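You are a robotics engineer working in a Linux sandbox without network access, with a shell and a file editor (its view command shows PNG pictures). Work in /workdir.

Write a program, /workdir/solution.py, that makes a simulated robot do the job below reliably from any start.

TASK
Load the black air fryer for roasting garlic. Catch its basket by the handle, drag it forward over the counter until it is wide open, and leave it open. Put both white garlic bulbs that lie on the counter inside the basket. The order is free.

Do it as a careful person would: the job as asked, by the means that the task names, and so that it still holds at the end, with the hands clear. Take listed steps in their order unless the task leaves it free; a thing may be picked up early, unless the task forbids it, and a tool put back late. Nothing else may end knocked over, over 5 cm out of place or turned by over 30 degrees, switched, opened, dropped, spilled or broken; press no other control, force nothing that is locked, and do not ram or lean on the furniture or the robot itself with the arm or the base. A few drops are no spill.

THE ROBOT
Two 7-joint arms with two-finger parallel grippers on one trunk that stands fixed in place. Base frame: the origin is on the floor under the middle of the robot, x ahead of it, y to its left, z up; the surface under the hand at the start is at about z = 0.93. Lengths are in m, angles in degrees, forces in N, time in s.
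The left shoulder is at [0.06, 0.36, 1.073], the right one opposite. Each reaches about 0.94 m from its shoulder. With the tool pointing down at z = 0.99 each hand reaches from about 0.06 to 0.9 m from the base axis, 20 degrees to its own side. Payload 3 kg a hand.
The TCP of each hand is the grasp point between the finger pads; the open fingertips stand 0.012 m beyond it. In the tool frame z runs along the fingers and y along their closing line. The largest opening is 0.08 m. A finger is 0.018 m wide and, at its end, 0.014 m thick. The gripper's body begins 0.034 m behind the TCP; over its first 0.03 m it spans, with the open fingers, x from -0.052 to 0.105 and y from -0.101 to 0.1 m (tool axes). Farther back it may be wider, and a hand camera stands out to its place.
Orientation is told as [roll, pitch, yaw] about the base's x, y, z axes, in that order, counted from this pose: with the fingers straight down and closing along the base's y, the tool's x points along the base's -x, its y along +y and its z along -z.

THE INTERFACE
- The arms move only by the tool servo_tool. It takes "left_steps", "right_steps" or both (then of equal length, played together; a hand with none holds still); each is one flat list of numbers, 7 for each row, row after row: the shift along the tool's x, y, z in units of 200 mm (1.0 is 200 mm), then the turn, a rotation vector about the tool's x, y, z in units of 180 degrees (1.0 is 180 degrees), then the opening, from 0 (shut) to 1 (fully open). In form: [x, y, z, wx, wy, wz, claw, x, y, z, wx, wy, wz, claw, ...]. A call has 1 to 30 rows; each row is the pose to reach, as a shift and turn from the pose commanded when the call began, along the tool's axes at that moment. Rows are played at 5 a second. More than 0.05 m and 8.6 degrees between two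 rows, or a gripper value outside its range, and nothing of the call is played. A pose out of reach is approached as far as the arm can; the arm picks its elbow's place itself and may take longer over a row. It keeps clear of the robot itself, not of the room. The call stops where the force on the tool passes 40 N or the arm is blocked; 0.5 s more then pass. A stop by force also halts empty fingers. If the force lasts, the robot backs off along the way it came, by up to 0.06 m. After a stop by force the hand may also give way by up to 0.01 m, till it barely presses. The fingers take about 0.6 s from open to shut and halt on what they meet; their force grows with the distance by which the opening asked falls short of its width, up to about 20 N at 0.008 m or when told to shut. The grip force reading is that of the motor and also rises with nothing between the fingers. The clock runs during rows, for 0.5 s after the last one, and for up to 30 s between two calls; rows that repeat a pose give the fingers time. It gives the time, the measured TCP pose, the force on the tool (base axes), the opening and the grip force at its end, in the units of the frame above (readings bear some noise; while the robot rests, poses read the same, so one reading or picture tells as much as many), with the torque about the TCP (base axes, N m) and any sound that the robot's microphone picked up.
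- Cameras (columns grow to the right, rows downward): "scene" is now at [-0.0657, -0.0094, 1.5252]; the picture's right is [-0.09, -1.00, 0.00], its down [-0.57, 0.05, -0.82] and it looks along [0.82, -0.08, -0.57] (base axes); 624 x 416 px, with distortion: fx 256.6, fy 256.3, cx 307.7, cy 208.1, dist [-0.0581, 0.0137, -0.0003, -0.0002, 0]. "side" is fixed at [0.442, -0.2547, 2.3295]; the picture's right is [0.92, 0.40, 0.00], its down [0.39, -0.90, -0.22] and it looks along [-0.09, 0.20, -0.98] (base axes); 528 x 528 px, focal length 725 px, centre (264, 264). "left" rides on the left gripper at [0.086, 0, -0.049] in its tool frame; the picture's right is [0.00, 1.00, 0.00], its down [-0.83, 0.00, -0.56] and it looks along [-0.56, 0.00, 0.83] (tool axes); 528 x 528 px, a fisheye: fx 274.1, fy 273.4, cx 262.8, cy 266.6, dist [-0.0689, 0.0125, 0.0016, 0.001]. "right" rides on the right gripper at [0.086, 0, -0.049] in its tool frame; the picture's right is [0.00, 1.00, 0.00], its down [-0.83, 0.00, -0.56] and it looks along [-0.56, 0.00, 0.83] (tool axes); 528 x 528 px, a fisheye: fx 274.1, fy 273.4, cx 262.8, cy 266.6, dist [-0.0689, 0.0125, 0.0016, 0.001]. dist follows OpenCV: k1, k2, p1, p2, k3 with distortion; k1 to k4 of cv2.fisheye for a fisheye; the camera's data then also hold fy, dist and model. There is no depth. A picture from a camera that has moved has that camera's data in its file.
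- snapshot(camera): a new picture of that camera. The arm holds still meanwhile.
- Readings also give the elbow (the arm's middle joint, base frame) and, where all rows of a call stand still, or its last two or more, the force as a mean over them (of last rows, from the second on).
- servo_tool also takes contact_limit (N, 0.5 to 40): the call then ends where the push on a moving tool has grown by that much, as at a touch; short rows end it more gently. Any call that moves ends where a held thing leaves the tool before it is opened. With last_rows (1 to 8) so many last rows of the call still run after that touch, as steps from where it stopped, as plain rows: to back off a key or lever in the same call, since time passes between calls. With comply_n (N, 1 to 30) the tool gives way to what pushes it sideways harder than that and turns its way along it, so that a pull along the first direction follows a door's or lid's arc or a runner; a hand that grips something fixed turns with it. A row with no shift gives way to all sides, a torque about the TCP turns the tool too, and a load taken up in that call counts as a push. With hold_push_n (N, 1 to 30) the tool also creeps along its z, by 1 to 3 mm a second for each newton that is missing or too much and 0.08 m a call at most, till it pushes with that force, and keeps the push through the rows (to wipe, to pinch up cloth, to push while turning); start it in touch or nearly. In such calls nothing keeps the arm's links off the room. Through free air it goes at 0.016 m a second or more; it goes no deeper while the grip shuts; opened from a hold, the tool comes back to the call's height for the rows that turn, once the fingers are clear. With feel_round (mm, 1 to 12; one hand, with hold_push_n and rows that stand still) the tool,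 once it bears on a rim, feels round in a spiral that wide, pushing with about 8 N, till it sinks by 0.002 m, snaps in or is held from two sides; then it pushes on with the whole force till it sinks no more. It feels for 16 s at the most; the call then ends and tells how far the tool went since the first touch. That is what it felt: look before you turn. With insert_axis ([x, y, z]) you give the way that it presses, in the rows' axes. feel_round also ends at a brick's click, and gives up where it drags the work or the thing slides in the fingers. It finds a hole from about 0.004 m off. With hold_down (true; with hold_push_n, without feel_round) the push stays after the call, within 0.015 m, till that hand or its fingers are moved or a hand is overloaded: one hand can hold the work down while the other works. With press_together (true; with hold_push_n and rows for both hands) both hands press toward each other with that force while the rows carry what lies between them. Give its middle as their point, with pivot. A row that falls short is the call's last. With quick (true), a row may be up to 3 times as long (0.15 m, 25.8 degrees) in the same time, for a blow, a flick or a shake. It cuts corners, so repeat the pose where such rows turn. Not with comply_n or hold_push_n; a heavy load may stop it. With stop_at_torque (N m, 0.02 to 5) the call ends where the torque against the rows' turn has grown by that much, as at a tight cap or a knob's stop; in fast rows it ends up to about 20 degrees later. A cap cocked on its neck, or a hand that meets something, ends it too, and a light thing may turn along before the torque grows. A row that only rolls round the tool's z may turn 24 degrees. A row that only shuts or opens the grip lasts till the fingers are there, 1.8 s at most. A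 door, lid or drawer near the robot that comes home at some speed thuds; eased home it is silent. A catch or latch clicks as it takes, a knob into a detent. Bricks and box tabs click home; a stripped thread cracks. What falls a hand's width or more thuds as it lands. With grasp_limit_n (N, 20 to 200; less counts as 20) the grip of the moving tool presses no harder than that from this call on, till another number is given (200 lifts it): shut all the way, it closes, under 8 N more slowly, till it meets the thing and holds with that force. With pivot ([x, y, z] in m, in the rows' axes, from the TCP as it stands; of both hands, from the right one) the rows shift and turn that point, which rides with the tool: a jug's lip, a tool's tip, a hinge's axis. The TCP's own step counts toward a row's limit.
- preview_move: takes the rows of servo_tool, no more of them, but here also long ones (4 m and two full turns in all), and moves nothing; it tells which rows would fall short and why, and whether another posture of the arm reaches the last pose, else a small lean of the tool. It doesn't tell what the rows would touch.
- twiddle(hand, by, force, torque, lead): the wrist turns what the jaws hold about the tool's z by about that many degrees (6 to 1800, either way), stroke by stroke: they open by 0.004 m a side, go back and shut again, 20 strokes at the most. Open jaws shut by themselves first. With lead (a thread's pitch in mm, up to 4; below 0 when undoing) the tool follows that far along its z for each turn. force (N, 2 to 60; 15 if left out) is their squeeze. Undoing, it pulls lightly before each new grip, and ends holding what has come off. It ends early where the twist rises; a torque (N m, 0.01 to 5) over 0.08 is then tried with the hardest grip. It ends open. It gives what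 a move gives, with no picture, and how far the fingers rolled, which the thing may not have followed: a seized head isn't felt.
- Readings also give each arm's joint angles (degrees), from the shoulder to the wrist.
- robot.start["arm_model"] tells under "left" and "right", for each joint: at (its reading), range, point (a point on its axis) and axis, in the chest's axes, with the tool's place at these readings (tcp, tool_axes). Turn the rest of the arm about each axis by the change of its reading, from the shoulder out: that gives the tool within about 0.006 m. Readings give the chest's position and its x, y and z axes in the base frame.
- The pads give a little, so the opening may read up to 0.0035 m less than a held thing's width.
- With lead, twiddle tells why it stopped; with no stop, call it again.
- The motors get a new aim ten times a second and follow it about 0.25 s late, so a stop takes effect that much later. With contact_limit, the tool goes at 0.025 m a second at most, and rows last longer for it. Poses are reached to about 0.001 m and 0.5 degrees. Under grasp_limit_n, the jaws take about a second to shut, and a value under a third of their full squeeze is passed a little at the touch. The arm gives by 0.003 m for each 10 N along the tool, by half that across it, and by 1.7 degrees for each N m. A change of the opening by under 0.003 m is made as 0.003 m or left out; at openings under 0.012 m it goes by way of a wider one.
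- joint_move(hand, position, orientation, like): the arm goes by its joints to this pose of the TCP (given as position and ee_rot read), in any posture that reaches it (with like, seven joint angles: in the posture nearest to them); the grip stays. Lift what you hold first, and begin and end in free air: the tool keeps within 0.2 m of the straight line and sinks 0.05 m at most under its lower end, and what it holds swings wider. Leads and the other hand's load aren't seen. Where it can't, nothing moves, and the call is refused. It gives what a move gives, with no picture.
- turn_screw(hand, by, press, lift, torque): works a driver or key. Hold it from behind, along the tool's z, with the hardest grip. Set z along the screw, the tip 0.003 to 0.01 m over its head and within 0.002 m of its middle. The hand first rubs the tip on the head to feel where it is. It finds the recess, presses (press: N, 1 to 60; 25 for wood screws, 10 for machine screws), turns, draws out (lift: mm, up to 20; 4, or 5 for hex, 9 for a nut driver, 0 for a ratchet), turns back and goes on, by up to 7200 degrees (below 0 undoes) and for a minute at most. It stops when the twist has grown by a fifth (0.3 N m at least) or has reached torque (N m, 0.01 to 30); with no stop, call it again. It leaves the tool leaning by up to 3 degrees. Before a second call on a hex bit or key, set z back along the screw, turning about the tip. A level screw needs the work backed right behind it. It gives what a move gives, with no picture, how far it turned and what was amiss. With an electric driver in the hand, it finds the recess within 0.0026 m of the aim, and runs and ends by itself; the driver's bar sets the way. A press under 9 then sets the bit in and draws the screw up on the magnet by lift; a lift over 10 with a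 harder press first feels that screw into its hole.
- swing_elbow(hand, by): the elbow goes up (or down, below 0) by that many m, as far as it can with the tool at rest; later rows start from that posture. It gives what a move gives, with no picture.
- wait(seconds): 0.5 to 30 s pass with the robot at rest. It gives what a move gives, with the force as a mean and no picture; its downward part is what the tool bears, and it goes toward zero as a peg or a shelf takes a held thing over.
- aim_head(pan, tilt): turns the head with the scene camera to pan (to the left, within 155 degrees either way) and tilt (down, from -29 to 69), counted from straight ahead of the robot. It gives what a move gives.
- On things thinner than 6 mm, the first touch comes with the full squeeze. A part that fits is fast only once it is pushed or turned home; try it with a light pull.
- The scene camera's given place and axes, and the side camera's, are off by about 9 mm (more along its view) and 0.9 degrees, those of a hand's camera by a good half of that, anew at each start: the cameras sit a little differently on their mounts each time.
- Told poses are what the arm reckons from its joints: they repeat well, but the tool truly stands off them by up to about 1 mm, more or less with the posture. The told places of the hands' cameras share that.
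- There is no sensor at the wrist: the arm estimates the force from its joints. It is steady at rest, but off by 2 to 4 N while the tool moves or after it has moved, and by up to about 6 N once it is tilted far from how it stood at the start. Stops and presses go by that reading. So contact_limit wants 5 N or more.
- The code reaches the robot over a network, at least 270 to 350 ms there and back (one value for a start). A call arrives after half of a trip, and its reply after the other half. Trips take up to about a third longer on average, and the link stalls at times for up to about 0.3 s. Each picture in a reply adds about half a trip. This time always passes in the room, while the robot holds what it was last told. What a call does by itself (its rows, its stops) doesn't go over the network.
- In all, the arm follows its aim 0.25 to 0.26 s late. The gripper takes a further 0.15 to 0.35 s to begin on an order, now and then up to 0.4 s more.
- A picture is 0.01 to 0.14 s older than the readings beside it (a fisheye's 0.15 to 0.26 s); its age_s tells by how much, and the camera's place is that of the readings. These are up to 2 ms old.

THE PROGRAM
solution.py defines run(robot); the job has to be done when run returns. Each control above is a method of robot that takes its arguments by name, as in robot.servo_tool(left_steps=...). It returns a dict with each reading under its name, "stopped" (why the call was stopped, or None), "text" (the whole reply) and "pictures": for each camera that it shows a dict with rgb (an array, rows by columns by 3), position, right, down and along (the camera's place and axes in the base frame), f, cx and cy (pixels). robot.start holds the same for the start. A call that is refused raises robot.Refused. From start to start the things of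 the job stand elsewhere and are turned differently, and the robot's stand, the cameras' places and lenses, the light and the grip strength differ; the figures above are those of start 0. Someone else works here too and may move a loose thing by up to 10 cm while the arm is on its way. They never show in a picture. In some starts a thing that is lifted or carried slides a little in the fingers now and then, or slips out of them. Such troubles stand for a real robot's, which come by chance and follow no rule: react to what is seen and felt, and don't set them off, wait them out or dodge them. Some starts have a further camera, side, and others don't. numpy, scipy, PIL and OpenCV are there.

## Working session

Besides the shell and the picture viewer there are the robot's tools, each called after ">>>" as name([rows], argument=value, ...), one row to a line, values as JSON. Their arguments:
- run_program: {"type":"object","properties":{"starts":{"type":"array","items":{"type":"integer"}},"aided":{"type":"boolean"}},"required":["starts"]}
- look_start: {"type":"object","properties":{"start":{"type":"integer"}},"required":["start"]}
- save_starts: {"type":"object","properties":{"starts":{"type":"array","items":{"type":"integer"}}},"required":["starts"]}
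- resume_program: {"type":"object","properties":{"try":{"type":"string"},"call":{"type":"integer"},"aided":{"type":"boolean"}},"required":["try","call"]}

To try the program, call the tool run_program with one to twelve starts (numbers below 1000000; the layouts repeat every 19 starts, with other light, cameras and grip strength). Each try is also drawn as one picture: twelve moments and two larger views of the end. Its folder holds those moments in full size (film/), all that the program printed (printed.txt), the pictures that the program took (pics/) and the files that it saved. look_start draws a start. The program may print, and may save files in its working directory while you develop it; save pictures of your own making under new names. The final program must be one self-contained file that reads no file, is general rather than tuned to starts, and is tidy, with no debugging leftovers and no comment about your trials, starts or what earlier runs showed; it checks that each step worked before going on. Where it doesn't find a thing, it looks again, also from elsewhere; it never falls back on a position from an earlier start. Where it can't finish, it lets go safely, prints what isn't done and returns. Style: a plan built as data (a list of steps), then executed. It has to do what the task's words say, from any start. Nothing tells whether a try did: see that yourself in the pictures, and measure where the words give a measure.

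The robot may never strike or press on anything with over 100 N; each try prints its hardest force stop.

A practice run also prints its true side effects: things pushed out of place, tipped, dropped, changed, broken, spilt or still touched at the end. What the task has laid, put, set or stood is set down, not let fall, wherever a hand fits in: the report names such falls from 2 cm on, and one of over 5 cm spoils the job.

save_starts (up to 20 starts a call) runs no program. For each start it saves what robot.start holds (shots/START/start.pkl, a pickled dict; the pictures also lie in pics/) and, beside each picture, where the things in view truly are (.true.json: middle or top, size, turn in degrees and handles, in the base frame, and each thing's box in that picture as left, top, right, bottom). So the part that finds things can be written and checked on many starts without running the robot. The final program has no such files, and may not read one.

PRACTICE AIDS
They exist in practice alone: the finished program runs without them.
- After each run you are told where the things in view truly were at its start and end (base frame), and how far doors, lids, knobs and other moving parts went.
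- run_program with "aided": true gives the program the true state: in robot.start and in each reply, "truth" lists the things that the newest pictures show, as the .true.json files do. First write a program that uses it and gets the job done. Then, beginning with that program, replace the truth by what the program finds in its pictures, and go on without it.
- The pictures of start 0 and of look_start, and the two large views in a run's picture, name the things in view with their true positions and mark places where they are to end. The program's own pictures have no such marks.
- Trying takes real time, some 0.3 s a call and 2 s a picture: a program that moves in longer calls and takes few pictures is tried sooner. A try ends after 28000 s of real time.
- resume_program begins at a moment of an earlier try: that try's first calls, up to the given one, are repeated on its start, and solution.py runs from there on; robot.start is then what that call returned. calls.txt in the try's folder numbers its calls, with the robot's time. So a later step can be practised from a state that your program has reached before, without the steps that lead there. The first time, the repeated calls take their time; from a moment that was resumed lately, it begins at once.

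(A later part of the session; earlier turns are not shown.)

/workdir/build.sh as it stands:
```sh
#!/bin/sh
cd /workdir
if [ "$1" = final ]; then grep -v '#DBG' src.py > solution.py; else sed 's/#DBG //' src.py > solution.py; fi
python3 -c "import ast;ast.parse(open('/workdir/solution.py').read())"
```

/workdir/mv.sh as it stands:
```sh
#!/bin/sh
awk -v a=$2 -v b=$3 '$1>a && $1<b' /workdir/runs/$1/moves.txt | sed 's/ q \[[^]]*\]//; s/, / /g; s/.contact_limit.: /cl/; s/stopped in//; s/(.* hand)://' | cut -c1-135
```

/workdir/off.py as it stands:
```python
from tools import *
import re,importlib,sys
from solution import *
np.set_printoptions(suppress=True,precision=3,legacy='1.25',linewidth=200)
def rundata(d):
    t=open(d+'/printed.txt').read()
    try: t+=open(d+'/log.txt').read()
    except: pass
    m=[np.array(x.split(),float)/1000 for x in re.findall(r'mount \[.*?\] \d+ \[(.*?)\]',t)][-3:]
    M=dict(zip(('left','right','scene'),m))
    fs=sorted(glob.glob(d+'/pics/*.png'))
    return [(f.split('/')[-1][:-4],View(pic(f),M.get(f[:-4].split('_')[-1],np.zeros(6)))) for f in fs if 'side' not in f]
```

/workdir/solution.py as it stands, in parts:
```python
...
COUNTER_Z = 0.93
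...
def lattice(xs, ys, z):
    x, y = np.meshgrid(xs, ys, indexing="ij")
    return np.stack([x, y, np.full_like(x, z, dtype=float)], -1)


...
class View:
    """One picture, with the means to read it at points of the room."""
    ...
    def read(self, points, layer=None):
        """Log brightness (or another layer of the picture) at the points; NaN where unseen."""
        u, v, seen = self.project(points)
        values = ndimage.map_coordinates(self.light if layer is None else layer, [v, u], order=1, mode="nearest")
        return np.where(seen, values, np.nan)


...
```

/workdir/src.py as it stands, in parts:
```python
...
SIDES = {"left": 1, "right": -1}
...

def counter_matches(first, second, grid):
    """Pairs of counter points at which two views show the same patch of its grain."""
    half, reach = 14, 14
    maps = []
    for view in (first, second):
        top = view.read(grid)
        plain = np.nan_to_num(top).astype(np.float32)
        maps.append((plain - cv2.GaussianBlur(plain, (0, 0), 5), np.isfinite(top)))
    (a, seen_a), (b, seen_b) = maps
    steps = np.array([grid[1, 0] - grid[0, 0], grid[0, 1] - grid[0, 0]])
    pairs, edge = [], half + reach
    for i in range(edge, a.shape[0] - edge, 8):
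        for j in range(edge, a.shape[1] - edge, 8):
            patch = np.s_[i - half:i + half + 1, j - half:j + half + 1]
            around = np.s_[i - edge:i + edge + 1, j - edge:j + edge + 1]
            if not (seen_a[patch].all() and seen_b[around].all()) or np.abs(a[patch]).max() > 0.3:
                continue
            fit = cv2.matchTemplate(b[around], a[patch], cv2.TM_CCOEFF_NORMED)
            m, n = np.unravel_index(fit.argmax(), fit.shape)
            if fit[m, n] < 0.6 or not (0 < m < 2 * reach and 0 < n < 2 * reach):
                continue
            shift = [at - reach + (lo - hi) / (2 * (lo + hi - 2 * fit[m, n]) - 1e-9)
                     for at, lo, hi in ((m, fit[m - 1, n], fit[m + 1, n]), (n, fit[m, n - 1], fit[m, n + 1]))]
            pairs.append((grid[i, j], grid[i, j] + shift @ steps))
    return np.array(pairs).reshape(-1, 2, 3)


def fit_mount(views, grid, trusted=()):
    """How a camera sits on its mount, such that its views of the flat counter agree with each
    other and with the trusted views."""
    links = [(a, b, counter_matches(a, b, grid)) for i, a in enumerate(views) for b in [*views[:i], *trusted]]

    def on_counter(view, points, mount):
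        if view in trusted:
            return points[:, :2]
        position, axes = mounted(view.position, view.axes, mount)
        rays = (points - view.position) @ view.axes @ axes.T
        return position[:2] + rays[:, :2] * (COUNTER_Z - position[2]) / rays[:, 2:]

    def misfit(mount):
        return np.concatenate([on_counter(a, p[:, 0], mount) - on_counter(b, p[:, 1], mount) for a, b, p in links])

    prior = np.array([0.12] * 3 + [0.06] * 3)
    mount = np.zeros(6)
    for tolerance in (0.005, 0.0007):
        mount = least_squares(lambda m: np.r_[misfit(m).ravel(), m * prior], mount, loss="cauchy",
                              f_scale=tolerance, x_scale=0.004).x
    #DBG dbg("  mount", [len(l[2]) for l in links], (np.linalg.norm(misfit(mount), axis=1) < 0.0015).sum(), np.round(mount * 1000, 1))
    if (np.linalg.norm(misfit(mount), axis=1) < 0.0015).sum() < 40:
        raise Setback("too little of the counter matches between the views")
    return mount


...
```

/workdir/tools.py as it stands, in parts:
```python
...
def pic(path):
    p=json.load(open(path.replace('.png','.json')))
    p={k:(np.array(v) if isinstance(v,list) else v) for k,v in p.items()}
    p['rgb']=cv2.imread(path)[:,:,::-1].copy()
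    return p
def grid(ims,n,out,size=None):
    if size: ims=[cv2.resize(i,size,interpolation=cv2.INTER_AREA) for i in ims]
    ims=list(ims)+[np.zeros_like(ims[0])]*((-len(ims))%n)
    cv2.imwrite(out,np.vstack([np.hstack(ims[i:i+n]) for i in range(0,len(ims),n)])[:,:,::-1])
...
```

```bash
cd /workdir && sed -n 325,615p src.py
```

```text
    slides = np.arange(-0.01, TRAVEL + 0.02, 0.001)
    scores = [fryer_contrast(view, fryer, 0.004, slide) for slide in slides]
    best = slides[np.argmax([s["left edge"] + s["right edge"] + 0.3 * s["foot"] for s in scores])]
    #DBG dbg("  slide", best.round(3))
    return float(np.clip(best, 0, TRAVEL))


# ---------------------------------------------------------------- the garlic and its surroundings

BULB_R, BULB_SQUAT, BULB_MIDDLE = 0.0255, 0.022, 0.017
GRASP_Z = COUNTER_Z + 0.023


def bulb_rings(view, centres, scales, layer=None):
    """The picture on rings round bulbs at these centres; scale 1 is a bulb's outline."""
    rays = centres - view.position
    rays /= np.linalg.norm(rays, axis=1, keepdims=True)
    level = np.cross(rays, [0, 0, 1]) + [0, 1e-6, 0]
    level /= np.linalg.norm(level, axis=1, keepdims=True)
    tall = np.hypot(BULB_R * rays[:, 2], BULB_SQUAT * np.hypot(rays[:, 0], rays[:, 1]))
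    upward = np.cross(level, rays) * tall[:, None]
    turns = np.linspace(0, 2 * np.pi, 24, endpoint=False)[:, None]
    ring = BULB_R * level[:, None] * np.cos(turns) + upward[:, None] * np.sin(turns)
    return [view.read(centres[:, None] + scale * ring, layer) for scale in scales]


def find_bulbs(view, middle, span, floor=COUNTER_Z):
    """Middles of the garlic bulbs on a level, within span (x, y) of middle, the clearest first.
    A bulb is a round patch of the right size, lighter than nearly all around it and hardly coloured."""
    z = floor + BULB_MIDDLE
    grid = lattice(*(np.arange(m - s, m + s, 0.004) for m, s in zip(middle, span)), z)
    top = view.read(grid)
    if np.isnan(top).all():
        return []
    top = np.nan_to_num(top, nan=np.nanmedian(top))
    blobs = ndimage.gaussian_filter(top, 3) - ndimage.gaussian_filter(top, 8)
    patches = []
    for centre in grid[(blobs == ndimage.maximum_filter(blobs, 7)) & (blobs > 0.04)]:
        for reach, step, scales in ((0.027, 0.003, (0.75, 1.25)), (0.015, 0.0015, (0.85, 1.15)),
                                    (0.003, 0.0005, (0.9, 1.1))):
            offsets = np.arange(-reach, reach + 1e-6, step)
            centres = lattice(centre[0] + offsets, centre[1] + offsets, z).reshape(-1, 3)
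            inside, outside = bulb_rings(view, centres, scales)
            centre = centres[np.tanh(np.nan_to_num(inside - outside) / 0.3).mean(1).argmax()]
        core, rim, around = bulb_rings(view, centre[None], (0.35, 0.75, 1.4))
        contrast = np.percentile(np.nan_to_num(np.minimum(core, rim + 0.15) - around), 30)
        #DBG if 0.2 < contrast <= 0.28: dbg("    weak", np.round(centre[:2], 3), round(contrast, 2))
        if contrast > 0.28:
            own, others = map(np.nanmedian, bulb_rings(view, centre[None], (0.5, 1.4), view.warmth))
            #DBG dbg("    patch", np.round(centre[:2], 4), round(contrast, 2), "warm %.2f %.2f" % (own, others))
            if own < min(others, 0.35) + 0.12 or contrast > 1:
                patches.append((contrast, centre))
    return distinct(centre for _, centre in sorted(patches, key=lambda patch: -patch[0]))


def distinct(bulbs):
    """The bulbs without repeated sightings of the same one."""
    kept = []
    for bulb in bulbs:
        if all(apart(bulb, other) > 1.4 * BULB_R for other in kept):
            kept.append(bulb)
    return kept


class CounterMap:
    """What takes up the counter round the fryer: tall things at the back, low loose things, and its edge."""
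    CELL, CORNER, LOW_TOP = 0.005, np.array([-0.45, -0.8]), COUNTER_Z + 0.045

    def __init__(self, view, fryer, bulbs):
        self.fryer = fryer
        local = lattice(np.arange(self.CORNER[0], 0.12, self.CELL), np.arange(self.CORNER[1], 0.8, self.CELL), COUNTER_Z)
        grid = fryer.to_base(local)
        light, warmth = (ndimage.median_filter(np.nan_to_num(view.read(grid, layer)), 3)
                         for layer in (view.light, view.warmth))
        x, y = local[..., 0], local[..., 1]
        strip = (x > -0.2) & (x < -0.05) & (np.abs(y) < 0.55)
        warmth -= np.median(warmth[strip])
        bare = strip & (np.abs(warmth) < 0.05)
        light -= np.polyval(np.polyfit(y[bare], light[bare], 2), y.clip(-0.55, 0.55))
        odd = (light < -0.7) | (light - warmth > 0.3) | (warmth < -0.12) | (warmth > 0.16)
        for bulb in bulbs:
            ray = (bulb - view.position) / np.linalg.norm(bulb - view.position)
            odd &= np.linalg.norm(np.cross(grid - bulb, ray), axis=-1) > 1.6 * BULB_R
        odd = cv2.morphologyEx(odd.astype(np.uint8), cv2.MORPH_OPEN, np.ones((3, 3)))
        labels, _ = ndimage.label(cv2.morphologyEx(odd, cv2.MORPH_CLOSE, np.ones((5, 5))))
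        things = (labels > 0) & (np.bincount(labels.ravel())[labels] > 40)
        edge = things & np.isin(labels, labels[0]) & (x < -0.15)
        tall = np.maximum.accumulate(things & np.isin(labels, labels[-1]) & (x > -0.12), 0)
        low = things & ~tall & (x > -0.22)
        tall[-1] = edge[0] = low[0] = True
        masks = {"tall": tall, "low": low, "edge": edge}
        self.fields = {kind: ndimage.distance_transform_edt(~mask) * self.CELL for kind, mask in masks.items()}
        #DBG cv2.imwrite("map.png", np.vstack([np.repeat((np.nan_to_num(np.exp(view.read(grid))) * 1.3).clip(0, 255)[::-1, ::-1, None], 3, 2), np.dstack(list(masks.values()))[::-1, ::-1] * 255]).astype(np.uint8))

    def distance(self, kind, points):
        """How far the points are, in plan, from the nearest thing of that kind."""
        cells = (self.fryer.to_local(points)[..., :2] - self.CORNER) / self.CELL
        flat = ndimage.map_coordinates(self.fields[kind], cells.reshape(-1, 2).T, order=1, mode="nearest")
        return flat.reshape(cells.shape[:-1])


# Balls (x, y, z, radius in the tool's frame) that cover the open hand, its camera and the last link.
HAND_BALLS = np.array(
    [(0, side * 0.048, z, r) for side in (1, -1) for z, r in ((0.002, 0.012), (-0.018, 0.016))]
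    + [(0, y, z, 0.027) for y in (-0.08, -0.04, 0, 0.04, 0.08) for z in (-0.058, -0.085)]
    + [(0, 0, 0, 0.027), (-0.035, 0, -0.062, 0.024), (0.089, 0, -0.066, 0.024), (0.055, 0, -0.085, 0.015)]
    + [(0, 0, z, 0.048) for z in (-0.13, -0.17, -0.21, -0.25)] + [(0, y, -0.13, 0.03) for y in (-0.065, 0.065)])
WRIST_BACK, WRIST_OFFSET, FOREARM_R, FOREARM_BULGE = 0.207, 0.088, 0.055, (0, 0.04, 0.08)
# Room wanted from the fryer, from tall things (whose handles stick out unseen) and from low things.
COMFORT = np.array([0.022, 0.06, 0.015])


def shoulder(hand):
    return np.array([0.06, SIDES[hand] * 0.36, 1.073])


def arm_balls(hand, poses):
    """Middles (by pose) and radii of balls that cover the hand and the end of the forearm."""
    positions, axes = map(np.array, zip(*poses))
    balls = [positions[:, None] + HAND_BALLS[:, :3] @ axes.transpose(0, 2, 1)]
    along = axes[:, :, 2]
    wrist = positions - WRIST_BACK * along
    inward = SIDES[hand] * np.cross(shoulder(hand) - wrist, along)
    inward /= np.linalg.norm(inward, axis=1, keepdims=True)
    joint = wrist + WRIST_OFFSET * SIDES[hand] * np.cross(along, inward)
    balls += [(joint + bulge * inward)[:, None] for bulge in FOREARM_BULGE]
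    return np.concatenate(balls, 1), np.r_[HAND_BALLS[:, 3], [FOREARM_R] * len(FOREARM_BULGE)]


# ---------------------------------------------------------------- the job

Grasp = namedtuple("Grasp", "cost hand pitch pose")
PARKED = {hand: pose_at([0.30, side * 0.45, 1.22]) for hand, side in SIDES.items()}
SLIDE_TOLERANCE, UNREACHABLE = 0.025, 100
HIGH, LANE_X, STAND_OFF, LIFT = 1.15, -0.18, 0.07, np.array([0, 0, 0.08])


def backed(pose, distance):
    return shifted(pose, -distance * pose.axes[:, 2])


class Job:
    """What is known of the scene, and the actions that change it."""

    def __init__(self, robot):
        self.robot, self.arms = robot, Arms(robot)
        self.mounts = {}
        self.fryer = self.map = None
        self.slide, self.surveyed = 0.0, False
        self.loose, self.inside = [], []
        self.taken, self.dismissed = {}, []

    def look(self, camera):
        return View(self.robot.snapshot(camera=camera)["pictures"][camera], self.mounts.get(camera, np.zeros(6)))

    # -- getting about

    def clearance(self, hand, poses, slide, target=None):
        """For each pose, the arm's room from the fryer, from tall things and from low things."""
        balls, radii = arm_balls(hand, poses)
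        low = np.hypot(self.map.distance("low", balls), np.maximum(balls[..., 2] - CounterMap.LOW_TOP, 0))
        for bulb in self.loose:
            if target is None or apart(bulb, target) > BULB_R:
                low = np.minimum(low, np.linalg.norm(balls - bulb - [0, 0, 0.008], axis=-1) - BULB_R)
        rooms = self.fryer.distance(balls, slide), self.map.distance("tall", balls), low
        return np.stack([(room - radii).min(1) for room in rooms], -1)

    def travel(self, hand, goal):
        """Takes the hand to the goal: straight if there is room, else from above or along the counter's edge."""
        def raised(pose):
            return shifted(pose, [0, 0, max(HIGH - pose.position[2], 0)])

        def in_lane(pose):
            return shifted(pose, self.fryer.axes[:, 0] * min(LANE_X - self.fryer.to_local(pose.position)[0], 0))

        def room(start, waypoints):
            return self.clearance(hand, [start, *trace(start, waypoints, 0.01)], self.slide).min(0)

        start = self.arms.pose(hand)
        up, over = raised(start), raised(goal)
        routes = []
        if (room(start, [goal]) >= COMFORT).all():
            routes.append([goal])
        if (room(up, [over]) >= np.min([COMFORT, room(up, []), room(over, [])], 0) - 0.002).all():
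            routes.append([up, over, goal])
        routes.append([up, in_lane(up), in_lane(over), over, goal])
        route = next((route for route in routes if self.arms.reaches(hand, route)), routes[-1])
        for waypoint in route:
            start = self.arms.pose(hand)
            if len(trace(start, [waypoint], 0.003)) == 1:
                continue
            if (room(start, [waypoint]) >= COMFORT / 2 + [0, 0.015, 0]).all():
                self.arms.move({hand: [waypoint]})
            else:
                self.arms.creep(hand, [waypoint])

    def parked(self, hand):
        return np.linalg.norm(self.arms.pose(hand).position - PARKED[hand].position) < 0.02

    def park(self, *hands):
        """Brings the hands out of the way and out of the head's view."""
        for hand in hands:
            if self.parked(hand):
                continue
            if self.map:
                self.travel(hand, PARKED[hand])
            else:
                _, y, z = self.arms.pose(hand).position
                x, _, height = PARKED[hand].position
                self.arms.move({hand: [pose_at([x, y, max(z, height)]), PARKED[hand]]})

    # -- finding things

    def calibrate(self, attempt):
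        """Finds how the cameras sit on their mounts, from views of the counter's grain."""
        self.park(*SIDES)
        self.robot.aim_head(pan=0, tilt=45)
        wide = self.look("scene")
        near = {hand: [] for hand in SIDES}
        for y, z, pitch, yaw in ((0.33, 1.15, 0, 35), (0.2, 1.15, 0, -35), (0.22, 1.10, -20, 0)):
            self.arms.move({hand: [pose_at([0.32, side * (y + 0.04 * attempt), z], pitch, side * yaw)]
                            for hand, side in SIDES.items()})
            for hand in SIDES:
                near[hand].append(self.look(hand))
        xs = np.arange(0.26, 0.64, 0.002)
        mounts = {hand: fit_mount(near[hand], lattice(xs, side * np.arange(0, 0.52, 0.002), COUNTER_Z))
                  for hand, side in SIDES.items()}
        trusted = [View(view.picture, mounts[hand]) for hand in SIDES for view in near[hand][:2]]
        mounts["scene"] = fit_mount([wide], lattice(xs, np.arange(-0.55, 0.55, 0.002), COUNTER_Z), trusted)
        self.mounts = mounts

    def locate_fryer(self, attempt):
        """Finds the fryer with the head camera, then measures it with both hand cameras."""
        self.park(*SIDES)
        self.robot.aim_head(pan=(0, 20, -20)[attempt % 3], tilt=40)
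        fryer, views = find_fryer(self.look("scene")), []
        for hand in SIDES:
            for vantage in ((-0.15, 1.15, -30), (-0.08, 1.11, -45)):
                self.arms.move({hand: [fryer.pose(*vantage)]})
                views.append(self.look(hand))
                if len(views) == 1:
                    fryer = refine_fryer(views, fryer)
            #DBG dbg("  alone", hand); refine_fryer(views[-2:], fryer)
            self.park(hand)
        self.robot.aim_head(pan=0, tilt=45)
        self.fryer = refine_fryer(views, fryer)

    def on_counter(self, bulbs):
        """Those sightings that lie on the counter rather than on an appliance or past the edge."""
        return [bulb for bulb in bulbs if self.fryer.distance(bulb, self.slide) > 0.01
                and min(self.map.distance("tall", bulb), self.map.distance("edge", bulb)) > 0.005]

    def look_about(self, hand):
        """Renews what is known of the loose bulbs round the hand."""
        view, middle = self.look(hand), self.arms.pose(hand).position
        seen = self.on_counter(find_bulbs(view, middle, (0.2, 0.2)))
        self.loose = distinct(seen + [bulb for bulb in self.loose
                                      if apart(bulb, middle) > 0.15 or not view.project(bulb)[2]])
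        return seen

    def look_inside(self, hand):
        """Counts the bulbs in the open basket; the hand has to be over it."""
        self.arms.grip(hand, FULL_GAP)
        self.arms.move({hand: [self.fryer.pose(*PEEP)]})
        bulbs = find_bulbs(self.look(hand), self.fryer.to_base([0.01, 0, 0]), (0.13, 0.13), BASKET_FLOOR)
        self.inside = [bulb for bulb in self.fryer.to_local(np.reshape(bulbs, (-1, 3))) if np.abs(bulb[:2]).max() < 0.1]
        #DBG dbg("  inside", np.round(self.inside, 4).tolist())
        self.arms.move({hand: [self.fryer.pose(*DOORSTEP)]})

    def survey(self, attempt):
        """Sees how far the basket is out and where the bulbs are; looks from elsewhere for missing ones."""
        self.park(*SIDES)
        view = self.look("scene")
        seen_slide = measure_slide(view, self.fryer)
        if abs(seen_slide - self.slide) > SLIDE_TOLERANCE:
            self.slide = seen_slide
        bulbs = find_bulbs(view, self.fryer.to_base([-0.1, 0, 0]), (0.2, 0.68))
        if self.map is None or self.slide < SLIDE_TOLERANCE:
            self.map = CounterMap(view, self.fryer, bulbs)
        self.loose = [bulb for bulb in self.on_counter(bulbs)
                      if all(apart(bulb, place) > BULB_R for place in self.dismissed)][:2]
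        if self.is_open() and len(self.loose) + len(self.inside) != 2:
            self.travel("left", self.fryer.pose(*DOORSTEP))
            self.look_inside("left")
            self.park("left")
        for y in (0.24, -0.24, 0.48, -0.48):
            if len(self.loose) + len(self.inside) < 2:
                hand = "left" if y > 0 else "right"
                self.travel(hand, self.fryer.pose(-0.15, HIGH, 0, y))
                self.look_about(hand)
                self.park(hand)
```

```bash
cd /workdir && python3 -c "
from tools import *
d='runs/011_start36/pics/'
a=pic(d+'005_scene.png')['rgb']; b=pic('runs/011_start34/pics/005_scene.png')['rgb']
grid([a,b],1,'v/a.png')
"; ./mv.sh 011_start44 160 180
```

```text
161.5 right [0.5433 0.0497 1.0368] [0.2 -35.1 0.6] F [-1.5 -0.4 1.7] gap 0.08 {cl10} 
163.7 right [0.5431 0.05 1.0368] [0.1 -35.2 0.3] F [-2.6 -1.0 2.1] gap 0.036 grip 
168.4 right [0.3631 0.0499 1.0365] [1.2 -33.4 1.0] F [0.5 9.5 1.3] gap 0.0364 {'comply_n': 8} 
171.1 right [0.3484 0.05 1.0365] [1.0 -33.2 0.9] F [1.1 0.5 0.4] gap 0.0363 {cl10}  row 10  the force on the tool passed its limit at 4
175.2 right [0.3485 0.0498 1.0364] [1.4 -33.1 1.0] F [-0.5 0.0 1.0] gap 0.0796 grip 
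178.0 right [0.3181 0.0493 1.1616] [1.4 -33.1 1.0] F [0.0 -0.7 0.5] gap 0.0796  
```

View /workdir/v/a.png

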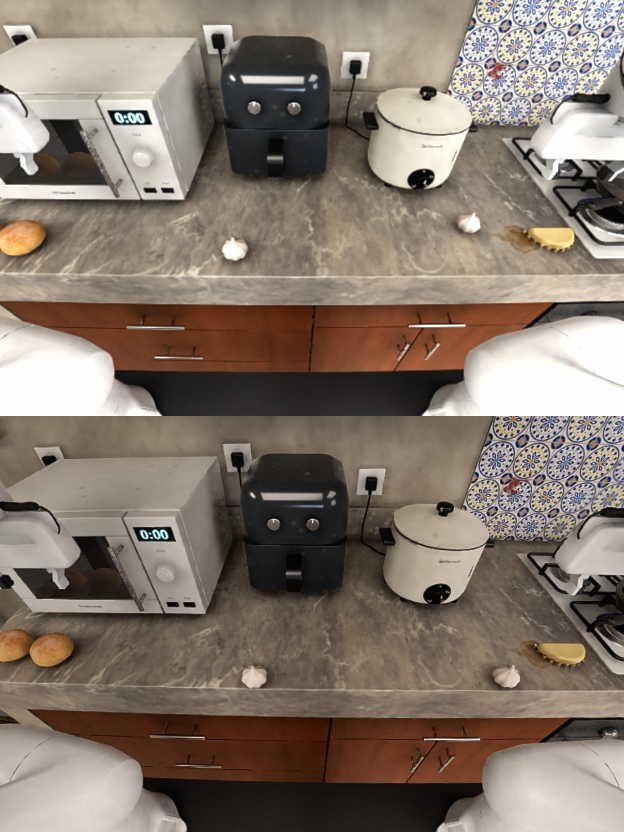

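```bash
cd /workdir && cat > t36.py <<'E'
from off import *
import solution
solution.dbg=print
d='runs/011_start36/'
M={'left':np.array([-0.7,-2.5,-5.6,-1.2,-1.6,1.5])/1000,'right':np.array([3,-0.9,-1,3.7,-5.5,5.3])/1000}
w=View(pic(d+'pics/005_scene.png'))
tr=[View(pic(d+f'pics/{n}.png'),M[n[4:]]) for n in ('007_left','011_left','008_right','012_right')]
g=lattice(np.arange(0.26,0.64,0.002),np.arange(-0.55,0.55,0.002),COUNTER_Z)
ims=[]
for v in [w]+tr[:1]+tr[2:3]:
    t=np.nan_to_num(v.read(g)).astype(np.float32)
    hp=t-cv2.GaussianBlur(t,(0,0),5)
    ims.append(np.repeat((128+hp*600).clip(0,255).astype(np.uint8)[::-1,::-1,None],3,2))
cv2.imwrite('v/a.png',cv2.resize(np.vstack(ims),None,fx=1.8,fy=1.8))
E
python3 t36.py; grep -h "mount" runs/01[01]_*/log.txt | awk 'NR%3==0'
```

```text
  mount [245, 286, 193, 249] 907 [ -8.6  10.7   2.8  -2.4 -15.7 -12.3]
  mount [320, 332, 268, 240] 1047 [ 4.8 -0.6  5.6 -4.1 -1.1  2.1]
  mount [260, 280, 238, 281] 1009 [  2.4   2.6   5.8 -10.   10.5  -1. ]
  mount [275, 246, 321, 364] 1023 [ 8.7  7.1 -8.3  5.  -5.   0.1]
  mount [275, 306, 295, 286] 1078 [  9.3   3.6  12.5 -11.9  -7.7  -0.3]
  mount [246, 250, 319, 305] 1036 [ 0.9  5.1 -1.5  9.  -3.8 -5.5]
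  mount [282, 304, 245, 276] 981 [ 0.4  1.4  6.5  5.1  8.5 13.8]
  mount [246, 271, 306, 337] 781 [ 1.1 -1.6  8.6  7.3  8.8  1.3]
  mount [329, 356, 276, 305] 961 [  3.4   1.5   2.9   3.6   1.1 -15.9]
  mount [244, 283, 295, 313] 987 [ -2.1  -6.5 -11.3  -9.4   2.  -10.5]
  mount [304, 280, 342, 365] 1211 [ -6.3  -2.    7.4 -11.5  -8.7 -10.9]
  mount [2, 0, 4, 0] 2 [  0.4  65.  -23.8  88.8  -2.4 -11.7]
  mount [2, 0, 13, 1] 7 [ 23.6  -6.   -6.9 -15.7  -2.  -13.4]
  mount [1, 0, 16, 20] 4 [ 20.9   1.   -5.9  -6.5  -1.2 -13.6]
  mount [269, 226, 320, 367] 845 [ 2.6 -1.2 -3.6 -0.7 16.3  4.5]
  mount [250, 251, 318, 313] 1098 [ -4.2   2.9  -0.7  -6.9  -1.4 -17.7]
```

View /workdir/v/a.png

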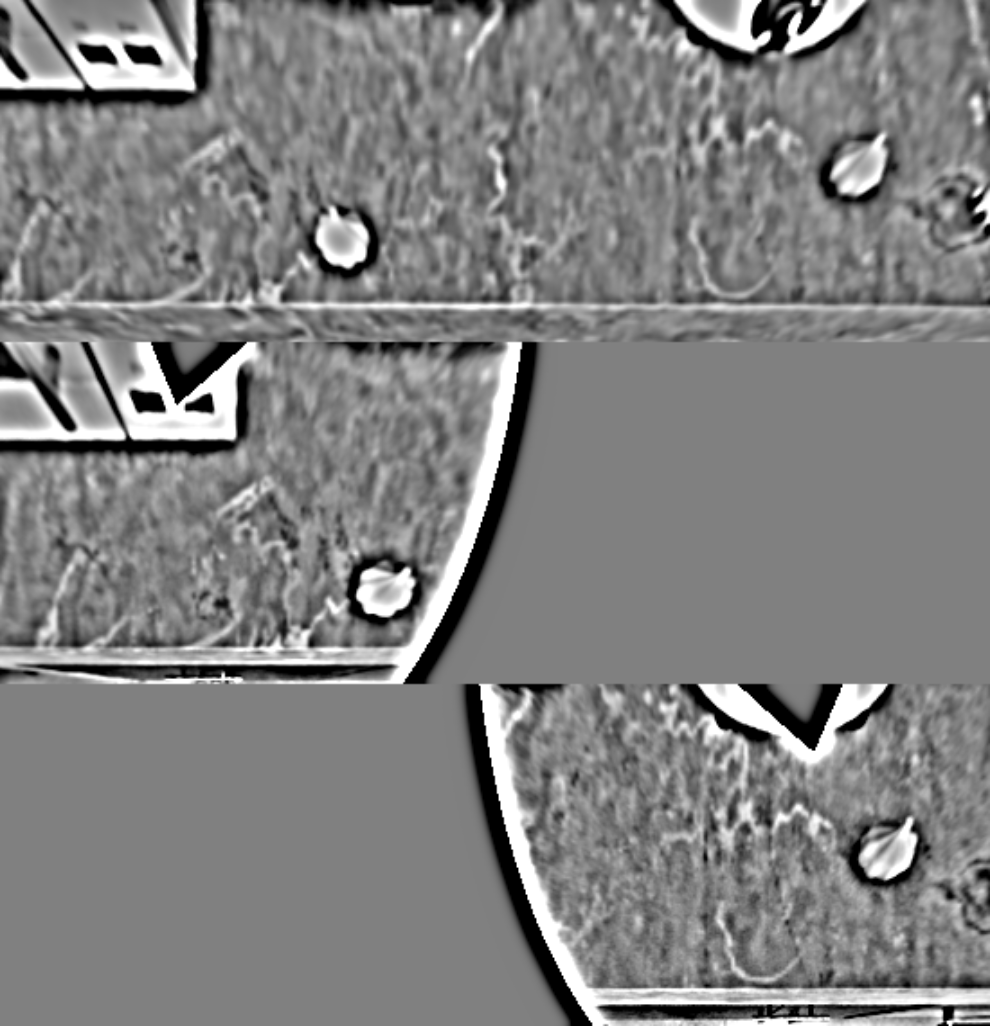

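```bash
cd /workdir && python3 - <<'E'
s=open('src.py').read()
a=s.index('def counter_matches'); b=s.index('def fit_mount')
s=s[:a]+'''def counter_matches(first, second, grid):
    """Pairs of counter points at which two views show the same patch of its grain."""
    half, reach = 14, 40
    maps = []
    for view in (first, second):
        top = np.pad(view.read(grid), reach, constant_values=np.nan)
        seen = ndimage.minimum_filter(np.isfinite(top), 2 * half + 7)
        top = np.nan_to_num(top).astype(np.float32)
        maps.append((top - cv2.GaussianBlur(top, (0, 0), 5), seen))
    (a, seen_a), (b, seen_b) = maps
    steps = np.array([grid[1, 0] - grid[0, 0], grid[0, 1] - grid[0, 0]])

    def window(image, i, j, size):
        return image[reach + i - size:reach + i + size + 1, reach + j - size:reach + j + size + 1]

    pairs = []
    for i in range(half, grid.shape[0] - half, 8):
        for j in range(half, grid.shape[1] - half, 8):
            patch = window(a, i, j, half)
            if not (window(seen_a, i, j, 0) and window(seen_b, i, j, 0)) or np.abs(patch).max() > 0.3:
                continue
            fit = cv2.matchTemplate(window(b, i, j, half + reach), patch, cv2.TM_CCOEFF_NORMED)
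            m, n = np.unravel_index(np.argmax(fit * window(seen_b, i, j, reach)), fit.shape)
            if not (0 < m < 2 * reach and 0 < n < 2 * reach and fit[m, n] >= max(0.6, fit[m - 1:m + 2, n - 1:n + 2].max())):
                continue
            shift = [at - reach + (lo - hi) / (2 * (lo + hi - 2 * fit[m, n]) - 1e-9)
                     for at, lo, hi in ((m, fit[m - 1, n], fit[m + 1, n]), (n, fit[m, n - 1], fit[m, n + 1]))]
            pairs.append((grid[i, j], grid[i, j] + shift @ steps))
    return np.array(pairs).reshape(-1, 2, 3)


'''+s[b:]
s=s.replace("for tolerance in (0.005, 0.0007):","for tolerance in (0.02, 0.005, 0.0007):")
open('src.py','w').write(s)
E
cp solution.py old_sol.py; ./build.sh; cat > t_cal2.py <<'E'
from off import *
import solution,old_sol,time
msgs=[]
solution.dbg=old_sol.dbg=lambda *a: msgs.append(a)
rng=np.random.default_rng(0)
for d in sorted(glob.glob('runs/01[01]_*')):
    fs=sorted(glob.glob(d+'/pics/*.png')); fs=[f for f in fs if '/000_' not in f][:7]
    P=[(f[:-4].split('_')[-1],pic(f)) for f in fs]
    out=[]
    for S in (old_sol,solution):
        t=time.time(); msgs.clear()
        xs=np.arange(0.26,0.64,0.002)
        near={h:[S.View(p) for n,p in P if n==h] for h in SIDES}
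        try:
            M={h:S.fit_mount(near[h],lattice(xs,s*np.arange(0,0.52,0.002),COUNTER_Z)) for h,s in SIDES.items()}
            tr=[S.View(v.picture,M[h]) for h in SIDES for v in near[h][:2]]
            M['scene']=S.fit_mount([S.View(P[0][1])],lattice(xs,np.arange(-0.55,0.55,0.002),COUNTER_Z),tr)
        except S.Setback: pass
        print(d[5:],S.__name__[:3],round(time.time()-t,1),*[f'{sum(m[1])}/{m[2]} {m[3]}' for m in msgs])
E
python3 t_cal2.py
```

```text
010_start20 old 1.1 570/550 [ 3.6  4.8 -2.  -4.4  9.2 -0.9] 827/819 [-3.9  5.  -1.3 -6.1  1.8 -3.5] 973/907 [ -8.6  10.7   2.8  -2.4 -15.7 -12.3]
010_start20 sol 0.6 682/627 [ 3.7  4.8 -2.1 -4.4  8.9 -0.9] 937/897 [-4.1  5.  -1.3 -6.2  1.9 -3.1] 1488/1317 [ -9.3  11.4   2.7  -1.5 -14.9 -12.3]
010_start22 old 1.1 772/759 [ -0.9   6.4 -10.   10.9   3.4  -0.7] 633/611 [ 5.5  1.4 -3.6 -0.2  0.3 -3. ] 1160/1047 [ 4.8 -0.6  5.6 -4.1 -1.1  2.1]
010_start22 sol 0.7 951/890 [ -1.    6.2 -10.   10.5   3.4  -0.3] 808/754 [ 5.4  1.4 -3.6 -0.2  0.  -2.6] 1538/1270 [ 4.4 -0.9  5.5 -4.6 -0.6  2. ]
010_start23 old 1.0 643/626 [ -0.3   2.1  -2.8 -13.9   4.7  -0.8] 574/543 [  2.4  -1.2 -12.9   1.1   2.5   0.5] 1059/1009 [  2.4   2.6   5.8 -10.   10.5  -1. ]
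010_start23 sol 0.6 738/682 [ -0.2   2.2  -2.8 -13.8   4.4  -0.8] 760/678 [  2.2  -1.3 -12.8   0.9   2.6   1.1] 1391/1206 [ 2.6  2.9  5.6 -9.6 10.3 -1. ]
010_start25 old 1.0 705/677 [-4.   1.6  2.5  6.4 -3.2 -1.2] 792/755 [ 3.4  1.8 -5.5  3.   0.6  2.9] 1206/1023 [ 8.7  7.1 -8.3  5.  -5.   0.1]
010_start25 sol 0.6 793/764 [-4.   1.5  2.6  6.4 -3.5 -0.9] 914/853 [ 3.3  1.7 -5.6  2.4  0.4  3.5] 1523/1179 [ 8.3  6.5 -8.2  4.3 -4.4 -0.1]
010_start26 old 1.0 692/660 [ -4.9  -7.5  -6.7 -13.2   0.9   2.1] 627/595 [ -3.9  -4.7 -11.7  -2.4  14.8 -10.5] 1162/1078 [  9.3   3.6  12.5 -11.9  -7.7  -0.3]
010_start26 sol 0.6 804/746 [ -4.9  -7.5  -6.7 -13.    0.9   2.2] 715/686 [ -3.9  -4.9 -11.6  -2.7  15.  -10.8] 1439/1205 [  9.6   2.3  12.9 -13.7  -8.1  -0.3]
010_start35 old 0.9 652/621 [  3.4  -1.9 -10.1   2.7   1.3   7.7] 707/689 [ -1.5  -2.1 -16.3   1.5   2.5  -6.9] 1120/1036 [ 0.9  5.1 -1.5  9.  -3.8 -5.5]
010_start35 sol 0.6 731/697 [  3.4  -1.9 -10.1   2.7   1.3   7.7] 834/772 [ -1.5  -2.2 -16.1   1.5   2.8  -7.4] 1387/1147 [ 0.9  4.6 -1.2  8.2 -3.8 -5.4]
011_start24 old 1.0 640/618 [  2.2  -2.6 -11.3   4.7   1.1  -2.4] 611/570 [ 2.2 -1.7  7.4 -3.  -1.2  1.7] 1107/981 [ 0.4  1.4  6.5  5.1  8.5 13.8]
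011_start24 sol 0.6 782/723 [  2.2  -2.9 -11.1   4.4   0.8  -2. ] 804/733 [ 2.3 -1.7  7.6 -2.7 -1.6  1.7] 1458/1213 [ 0.5  0.3  6.7  3.6  8.5 13.7]
011_start27 old 0.9 666/643 [ 4.2 -3.4 15.4 -6.3  2.4 -2.1] 605/526 [  2.4   2.5  -3.6 -11.3  -5.1  -7.2] 1160/781 [ 1.1 -1.6  8.6  7.3  8.8  1.3]
011_start27 sol 0.6 815/745 [ 4.2 -3.3 15.4 -5.8  2.5 -2.1] 719/603 [  2.4   2.5  -3.6 -11.4  -5.3  -7. ] 1505/902 [ 0.9 -2.8  8.9  5.8  9.   1. ]
011_start29 old 1.1 854/837 [ 6.  -2.4  2.7 -1.9  5.8  1.6] 790/782 [-0.6 -1.4 15.   8.2  1.8 -6.6] 1266/961 [  3.4   1.5   2.9   3.6   1.1 -15.9]
011_start29 sol 0.7 1016/977 [ 6.  -2.4  2.8 -1.7  5.6  1.6] 935/880 [-0.7 -1.3 15.   8.2  1.9 -6.3] 1636/1097 [  3.8   0.5   2.9   2.3   0.6 -16. ]
011_start31 old 1.0 608/601 [ -0.5   0.3   5.6 -11.7   6.8   3.6] 741/735 [ 2.8 -1.2  0.6  1.5 -0.7  0.5] 1135/987 [ -2.1  -6.5 -11.3  -9.4   2.  -10.5]
011_start31 sol 0.6 734/676 [ -0.5   0.3   5.7 -11.5   6.7   3.5] 864/831 [ 2.9 -0.9  0.3  1.4 -1.8  1.6] 1471/1188 [ -2.9  -5.9 -11.6  -8.6   3.  -10.8]
011_start34 old 1.1 762/759 [ 0.9  5.3  9.1  5.1 -2.4  0.1] 927/921 [-1.   1.   5.9 -2.4 10.1 -2.3] 1291/1211 [ -6.3  -2.    7.4 -11.5  -8.7 -10.9]
011_start34 sol 0.7 898/852 [ 0.9  5.4  9.1  5.4 -2.3  0.1] 1092/1051 [-1.1  0.9  5.9 -2.5 10.2 -2.3] 1609/1380 [ -6.2  -1.2   7.4 -10.5  -8.9 -11. ]
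011_start36 old 1.1 726/698 [-0.7 -2.5 -5.6 -1.2 -1.6  1.5] 853/833 [ 3.  -0.9 -1.   3.7 -5.5  5.3] 6/2 [  0.4  65.  -23.8  88.8  -2.4 -11.7]
011_start36 sol 0.7 854/786 [-0.7 -2.7 -5.5 -1.4 -1.7  1.5] 1009/958 [ 2.9 -0.9 -1.1  3.3 -5.6  5.7] 1579/1381 [ 10.3  -2.4   2.3  -6.2  24.3 -10. ]
011_start44 old 1.0 705/681 [ 1.2 -5.5 11.3 -7.9 -7.8  0.9] 755/717 [ 0.1  9.  -6.   2.5 -0.5  2.4] 1182/845 [ 2.6 -1.2 -3.6 -0.7 16.3  4.5]
011_start44 sol 0.6 815/773 [ 1.2 -5.5 11.4 -7.8 -8.   1.3] 891/812 [ 0.1  8.9 -5.9  2.4 -0.2  2.3] 1483/912 [ 2.7 -1.4 -3.5 -1.1 16.4  4.5]
011_start54 old 0.9 629/623 [ 7.5  0.6  6.4 -3.7  6.3 -4.8] 707/688 [  3.    5.4  -0.1  -4.2   2.5 -14.5] 1132/1098 [ -4.2   2.9  -0.7  -6.9  -1.4 -17.7]
011_start54 sol 0.6 737/690 [ 7.6  0.6  6.4 -3.4  6.4 -4.9] 804/743 [  2.8   5.5  -0.3  -4.5   2.1 -13.5] 1382/1224 [ -5.1   3.1  -1.   -6.5  -0.2 -18.1]
```

```bash
cd /workdir && grep -H "pulled" runs/01[01]_*/log.txt | cut -c6-; for d in runs/01[01]_*; do grep -A1 "comply" $d/moves.txt | sed 's/ q \[[^]]*\]//; s/, / /g' | cut -c1-170; done; cat runs/011_start44/calls.txt | sed -n 120,135p | cut -c1-200; ls runs/011_start44
```

```text
010_start20/log.txt:  pulled 0.1948 True y 0.0007
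010_start22/log.txt:  pulled 0.1948 True y 0.0499
010_start23/log.txt:  pulled 0.1948 True y 0.1001
010_start25/log.txt:  pulled 0.1952 True y 0.0519
010_start26/log.txt:  pulled 0.1953 True y 0.0028
010_start35/log.txt:  pulled 0.1952 True y 0.0029
011_start24/log.txt:  pulled 0.1944 True y 0.1003
011_start27/log.txt:  pulled 0.1946 True y 0.0501
011_start29/log.txt:  pulled 0.1954 True y 0.1013
011_start31/log.txt:  pulled 0.195 True y -0.0003
011_start34/log.txt:  pulled 0.1955 True y 0.0501
011_start44/log.txt:  pulled 0.1945 True y 0.0498
011_start54/log.txt:  pulled 0.1955 True y 0.0003
118.8 right [0.3626 0.0006 1.0364] [0.2 -34.9 -0.1] F [2.1 -6.6 1.0] gap 0.036 {'comply_n': 8} 
121.8 right [0.3472 0.0008 1.0364] [0.2 -35.0 -0.1] F [1.2 -5.3 1.8] gap 0.036 {'contact_limit': 10} stopped in row 11 (right hand): the force on the tool changed by as m
88.6 right [0.4139 0.05 1.0355] [0.1 -35.0 -0.2] F [1.5 -6.1 -0.3] gap 0.036 {'comply_n': 8} 
91.6 right [0.3975 0.0499 1.0355] [0.1 -35.0 -0.2] F [0.7 0.6 -0.5] gap 0.036 {'contact_limit': 10} stopped in row 11 (right hand): the force on the tool changed by as mu
105.0 right [0.4128 0.1001 1.0354] [0.0 -35.1 0.0] F [2.6 -8.5 -1.4] gap 0.036 {'comply_n': 8} 
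108.3 right [0.3967 0.1001 1.0354] [0.0 -35.1 0.0] F [-0.3 -1.3 -1.1] gap 0.036 {'contact_limit': 10} stopped in row 12 (right hand): the force on the tool changed by as 
142.3 right [0.3618 0.0499 1.0359] [0.0 -35.2 0.1] F [1.1 -6.6 2.6] gap 0.036 {'comply_n': 8} 
145.3 right [0.3464 0.0495 1.0358] [0.0 -35.2 0.1] F [-0.3 -4.4 0.4] gap 0.036 {'contact_limit': 10} stopped in row 11 (right hand): the force on the tool changed by as m
133.6 right [0.3131 0.0002 1.0356] [0.1 -34.7 0.0] F [2.7 -5.5 0.3] gap 0.036 {'comply_n': 8} 
136.7 right [0.2975 0.0001 1.0356] [0.1 -34.9 0.0] F [0.6 -3.5 0.9] gap 0.036 {'contact_limit': 10} stopped in row 11 (right hand): the force on the tool changed by as mu
88.2 right [0.3114 0.0001 1.0357] [0.1 -34.9 0.0] F [-0.2 -5.7 -1.7] gap 0.0358 {'comply_n': 8} 
91.3 right [0.2958 0.0002 1.0357] [0.1 -35.0 0.0] F [-1.5 -4.5 -1.5] gap 0.0358 {'contact_limit': 10} stopped in row 11 (right hand): the force on the tool changed by as 
87.0 right [0.4138 0.1001 1.0357] [0.0 -35.3 0.0] F [4.0 -3.8 0.8] gap 0.036 {'comply_n': 8} 
90.3 right [0.3981 0.1003 1.0356] [0.0 -35.3 0.0] F [3.0 1.9 -0.3] gap 0.036 {'contact_limit': 10} stopped in row 12 (right hand): the force on the tool changed by as muc
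131.6 right [0.3623 0.05 1.0359] [0.0 -34.9 0.0] F [2.7 -6.1 -0.3] gap 0.0361 {'comply_n': 8} 
134.7 right [0.3473 0.0501 1.0358] [0.0 -35.0 0.0] F [0.2 -1.5 2.0] gap 0.0361 {'contact_limit': 10} stopped in row 11 (right hand): the force on the tool changed by as m
124.7 right [0.3638 0.1014 1.0352] [0.4 -34.6 0.1] F [3.5 -5.7 -2.7] gap 0.0359 {'comply_n': 8} 
127.9 right [0.3466 0.1013 1.0354] [0.3 -34.7 0.1] F [1.1 -6.1 -0.4] gap 0.0359 {'contact_limit': 10} stopped in row 12 (right hand): the force on the tool changed by as 
124.5 right [0.3636 0.0001 1.0359] [0.0 -35.3 0.0] F [-0.7 -11.4 0.6] gap 0.0359 {'comply_n': 8} 
127.6 right [0.3477 -0.0004 1.0359] [0.0 -35.3 0.0] F [2.2 -4.3 1.2] gap 0.0359 {'contact_limit': 10} stopped in row 11 (right hand): the force on the tool changed by as 
125.7 right [0.362 0.05 1.0363] [0.0 -34.6 0.0] F [1.8 -4.9 -1.1] gap 0.036 {'comply_n': 8} 
129.0 right [0.3453 0.0501 1.0361] [0.0 -34.7 0.1] F [0.7 -2.3 -0.6] gap 0.036 {'contact_limit': 10} stopped in row 12 (right hand): the force on the tool changed by as m
168.4 right [0.3631 0.0499 1.0365] [1.2 -33.4 1.0] F [0.5 9.5 1.3] gap 0.0364 {'comply_n': 8} 
171.1 right [0.3484 0.05 1.0365] [1.0 -33.2 0.9] F [1.1 0.5 0.4] gap 0.0363 {'contact_limit': 10} stopped in row 10 (right hand): the force on the tool passed its limit a
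129.8 right [0.3115 0.0003 1.036] [-0.1 -35.0 -0.1] F [0.9 -3.3 1.2] gap 0.036 {'comply_n': 8} 
132.9 right [0.2959 0.0003 1.036] [-0.1 -35.0 0.0] F [-1.2 -5.4 0.4] gap 0.036 {'contact_limit': 10} stopped in row 12 (right hand): the force on the tool changed by as m
120 277.9 s servo_tool
121 278.2 s snapshot
122 283.0 s servo_tool
123 285.1 s servo_tool
124 287.3 s servo_tool
125 287.6 s preview_move
126 289.5 s servo_tool
127 292.5 s servo_tool
128 294.7 s servo_tool
129 299.9 s servo_tool
130 304.9 s servo_tool
131 311.1 s servo_tool
132 316.8 s servo_tool
133 318.6 s wait
134 320.6 s servo_tool
135 326.1 s servo_tool
calls.txt
film
film.png
log.txt
map.png
moves.txt
pics
printed.txt
solution.py
```

```bash
cd /workdir && for d in runs/01[01]_*; do echo $d $(grep "fine" $d/log.txt | tail -1); grep -B2 "comply" $d/moves.txt | head -2 | sed 's/ q \[[^]]*\]//; s/, / /g' | cut -c1-120; done; sed -n 305,326p src.py
```

```text
runs/010_start20 fine 4 [542. 1.9 -0.1] 0.66
111.9 right [0.5419 0.0014 1.0363] [0.1 -35.0 -0.2] F [0.1 -1.4 -1.3] gap 0.08 {'contact_limit': 10} 
114.1 right [0.542 0.0011 1.0363] [0.1 -35.0 -0.2] F [-0.2 -4.4 -1.1] gap 0.036 grip 
runs/010_start22 fine 4 [592.3 51.3 -0.6] 0.66
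81.5 right [0.5927 0.0513 1.0353] [0.3 -34.9 -1.0] F [-2.1 0.7 -0.7] gap 0.0799 {'contact_limit': 10} 
83.9 right [0.5928 0.0495 1.035] [0.1 -34.9 -0.9] F [-3.1 -2.8 -0.3] gap 0.036 grip 
runs/010_start23 fine 4 [591.5 101.7 -0.5] 0.68
98.2 right [0.5915 0.1021 1.0354] [0.0 -35.3 -0.5] F [0.6 -3.2 -2.0] gap 0.08 {'contact_limit': 10} 
100.4 right [0.5918 0.1002 1.0358] [-0.2 -34.8 -0.3] F [-0.7 -6.8 -0.9] gap 0.036 grip 
runs/010_start25 fine 4 [541.4 52. -0.1] 0.65
135.2 right [0.5412 0.0524 1.0359] [0.4 -34.8 0.0] F [-0.4 -1.3 1.2] gap 0.08 {'contact_limit': 10} 
137.7 right [0.5418 0.05 1.0361] [0.0 -34.8 -0.1] F [-4.3 -9.4 1.3] gap 0.036 grip 
runs/010_start26 fine 4 [492.6 2.2 -0.6] 0.69
126.3 right [0.4927 0.0016 1.0359] [0.1 -35.1 -0.9] F [-0.2 0.4 0.4] gap 0.0799 {'contact_limit': 10} 
128.9 right [0.4927 0.0003 1.0355] [-0.1 -35.0 -0.8] F [-0.1 -2.6 0.1] gap 0.036 grip 
runs/010_start35 fine 4 [490.8 1.7 -0.2] 0.66
81.3 right [0.4908 0.0015 1.0358] [-0.3 -35.1 0.1] F [-1.2 -1.3 -1.6] gap 0.08 {'contact_limit': 10} 
83.7 right [0.4907 -0.0001 1.0354] [-0.1 -34.9 -0.1] F [-3.5 -7.9 -0.7] gap 0.0358 grip 
runs/011_start24 fine 4 [592.5 102.2 -0.5] 0.64
80.2 right [0.5934 0.1015 1.036] [-0.1 -35.0 -0.6] F [1.6 1.0 -0.8] gap 0.08 {'contact_limit': 10} 
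82.4 right [0.5931 0.1004 1.0357] [-0.2 -34.9 -0.6] F [0.2 -2.2 1.2] gap 0.036 grip 
runs/011_start27 fine 4 [541.9 50.3 -0.3] 0.65
124.6 right [0.5423 0.0508 1.0362] [-0.1 -35.2 0.0] F [-0.7 1.2 0.1] gap 0.0802 {'contact_limit': 10} 
127.0 right [0.5423 0.0501 1.0358] [-0.1 -35.2 0.0] F [1.2 -1.5 -0.3] gap 0.0361 grip 
runs/011_start29 fine 4 [541.8 103.6 -0.3] 0.67
118.0 right [0.5414 0.1038 1.0358] [-0.4 -34.9 -0.1] F [2.5 0.2 -0.5] gap 0.0799 {'contact_limit': 10} 
120.3 right [0.5415 0.1019 1.0355] [-0.4 -34.9 -0.2] F [0.3 -3.9 -1.0] gap 0.0362 grip 
runs/011_start31 fine 4 [542.8 0.9 -0.3] 0.66
117.8 right [0.5424 0.001 1.0359] [-0.2 -35.4 -0.1] F [0.1 0.1 0.4] gap 0.0796 {'contact_limit': 10} 
120.1 right [0.5426 -0.0001 1.0357] [-0.1 -35.3 -0.1] F [0.1 -2.9 0.0] gap 0.0359 grip 
runs/011_start34 fine 4 [541.1 52. -0.2] 0.67
119.0 right [0.5401 0.0518 1.0369] [0.1 -35.1 -0.4] F [-0.9 -0.1 -0.5] gap 0.08 {'contact_limit': 10} 
121.3 right [0.5404 0.0504 1.036] [0.0 -35.1 -0.4] F [-0.8 -4.0 -0.9] gap 0.036 grip 
runs/011_start36
runs/011_start44 fine 4 [543. 49.7 0.3] 0.64
161.5 right [0.5433 0.0497 1.0368] [0.2 -35.1 0.6] F [-1.5 -0.4 1.7] gap 0.08 {'contact_limit': 10} 
163.7 right [0.5431 0.05 1.0368] [0.1 -35.2 0.3] F [-2.6 -1.0 2.1] gap 0.036 grip 
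runs/011_start54 fine 4 [491.3 0.6 -0.3] 0.65
123.1 right [0.4914 0.0003 1.0355] [0.1 -35.0 -0.8] F [-1.0 0.3 1.0] gap 0.0799 {'contact_limit': 10} 
125.3 right [0.4912 0.0005 1.036] [0.1 -35.0 -0.7] F [-1.6 0.8 1.0] gap 0.036 grip 


def refine_fryer(views, rough):
    """The shut fryer's exact place and turn, from near views."""
    def misfit(p, width):
        scores = [fryer_contrast(view, Fryer(p[0] / 1000, p[1] / 1000, p[2]), width) for view in views]
        return -np.mean([score[part] for score in scores for part in score if part != "foot"])

    def settle(p):
        for width in (0.006, 0.003, 0.0015):
            simplex = np.vstack([p, p + np.diag([1000, 1000, 200]) * width])
            p = minimize(misfit, p, (width,), "Nelder-Mead", options=dict(initial_simplex=simplex, xatol=0.05)).x
        return p

    p = min((settle([*(rough.origin[:2] * 1000), rough.yaw + turn]) for turn in (0, -8, 8)),
            key=lambda p: misfit(p, 0.002))
    #DBG dbg("  fine", len(views), np.round(p, 1), round(-misfit(p, 0.004), 2))
    if misfit(p, 0.004) > -0.35:
        raise Setback("the near view does not show the fryer")
    return Fryer(p[0] / 1000, p[1] / 1000, p[2])
```

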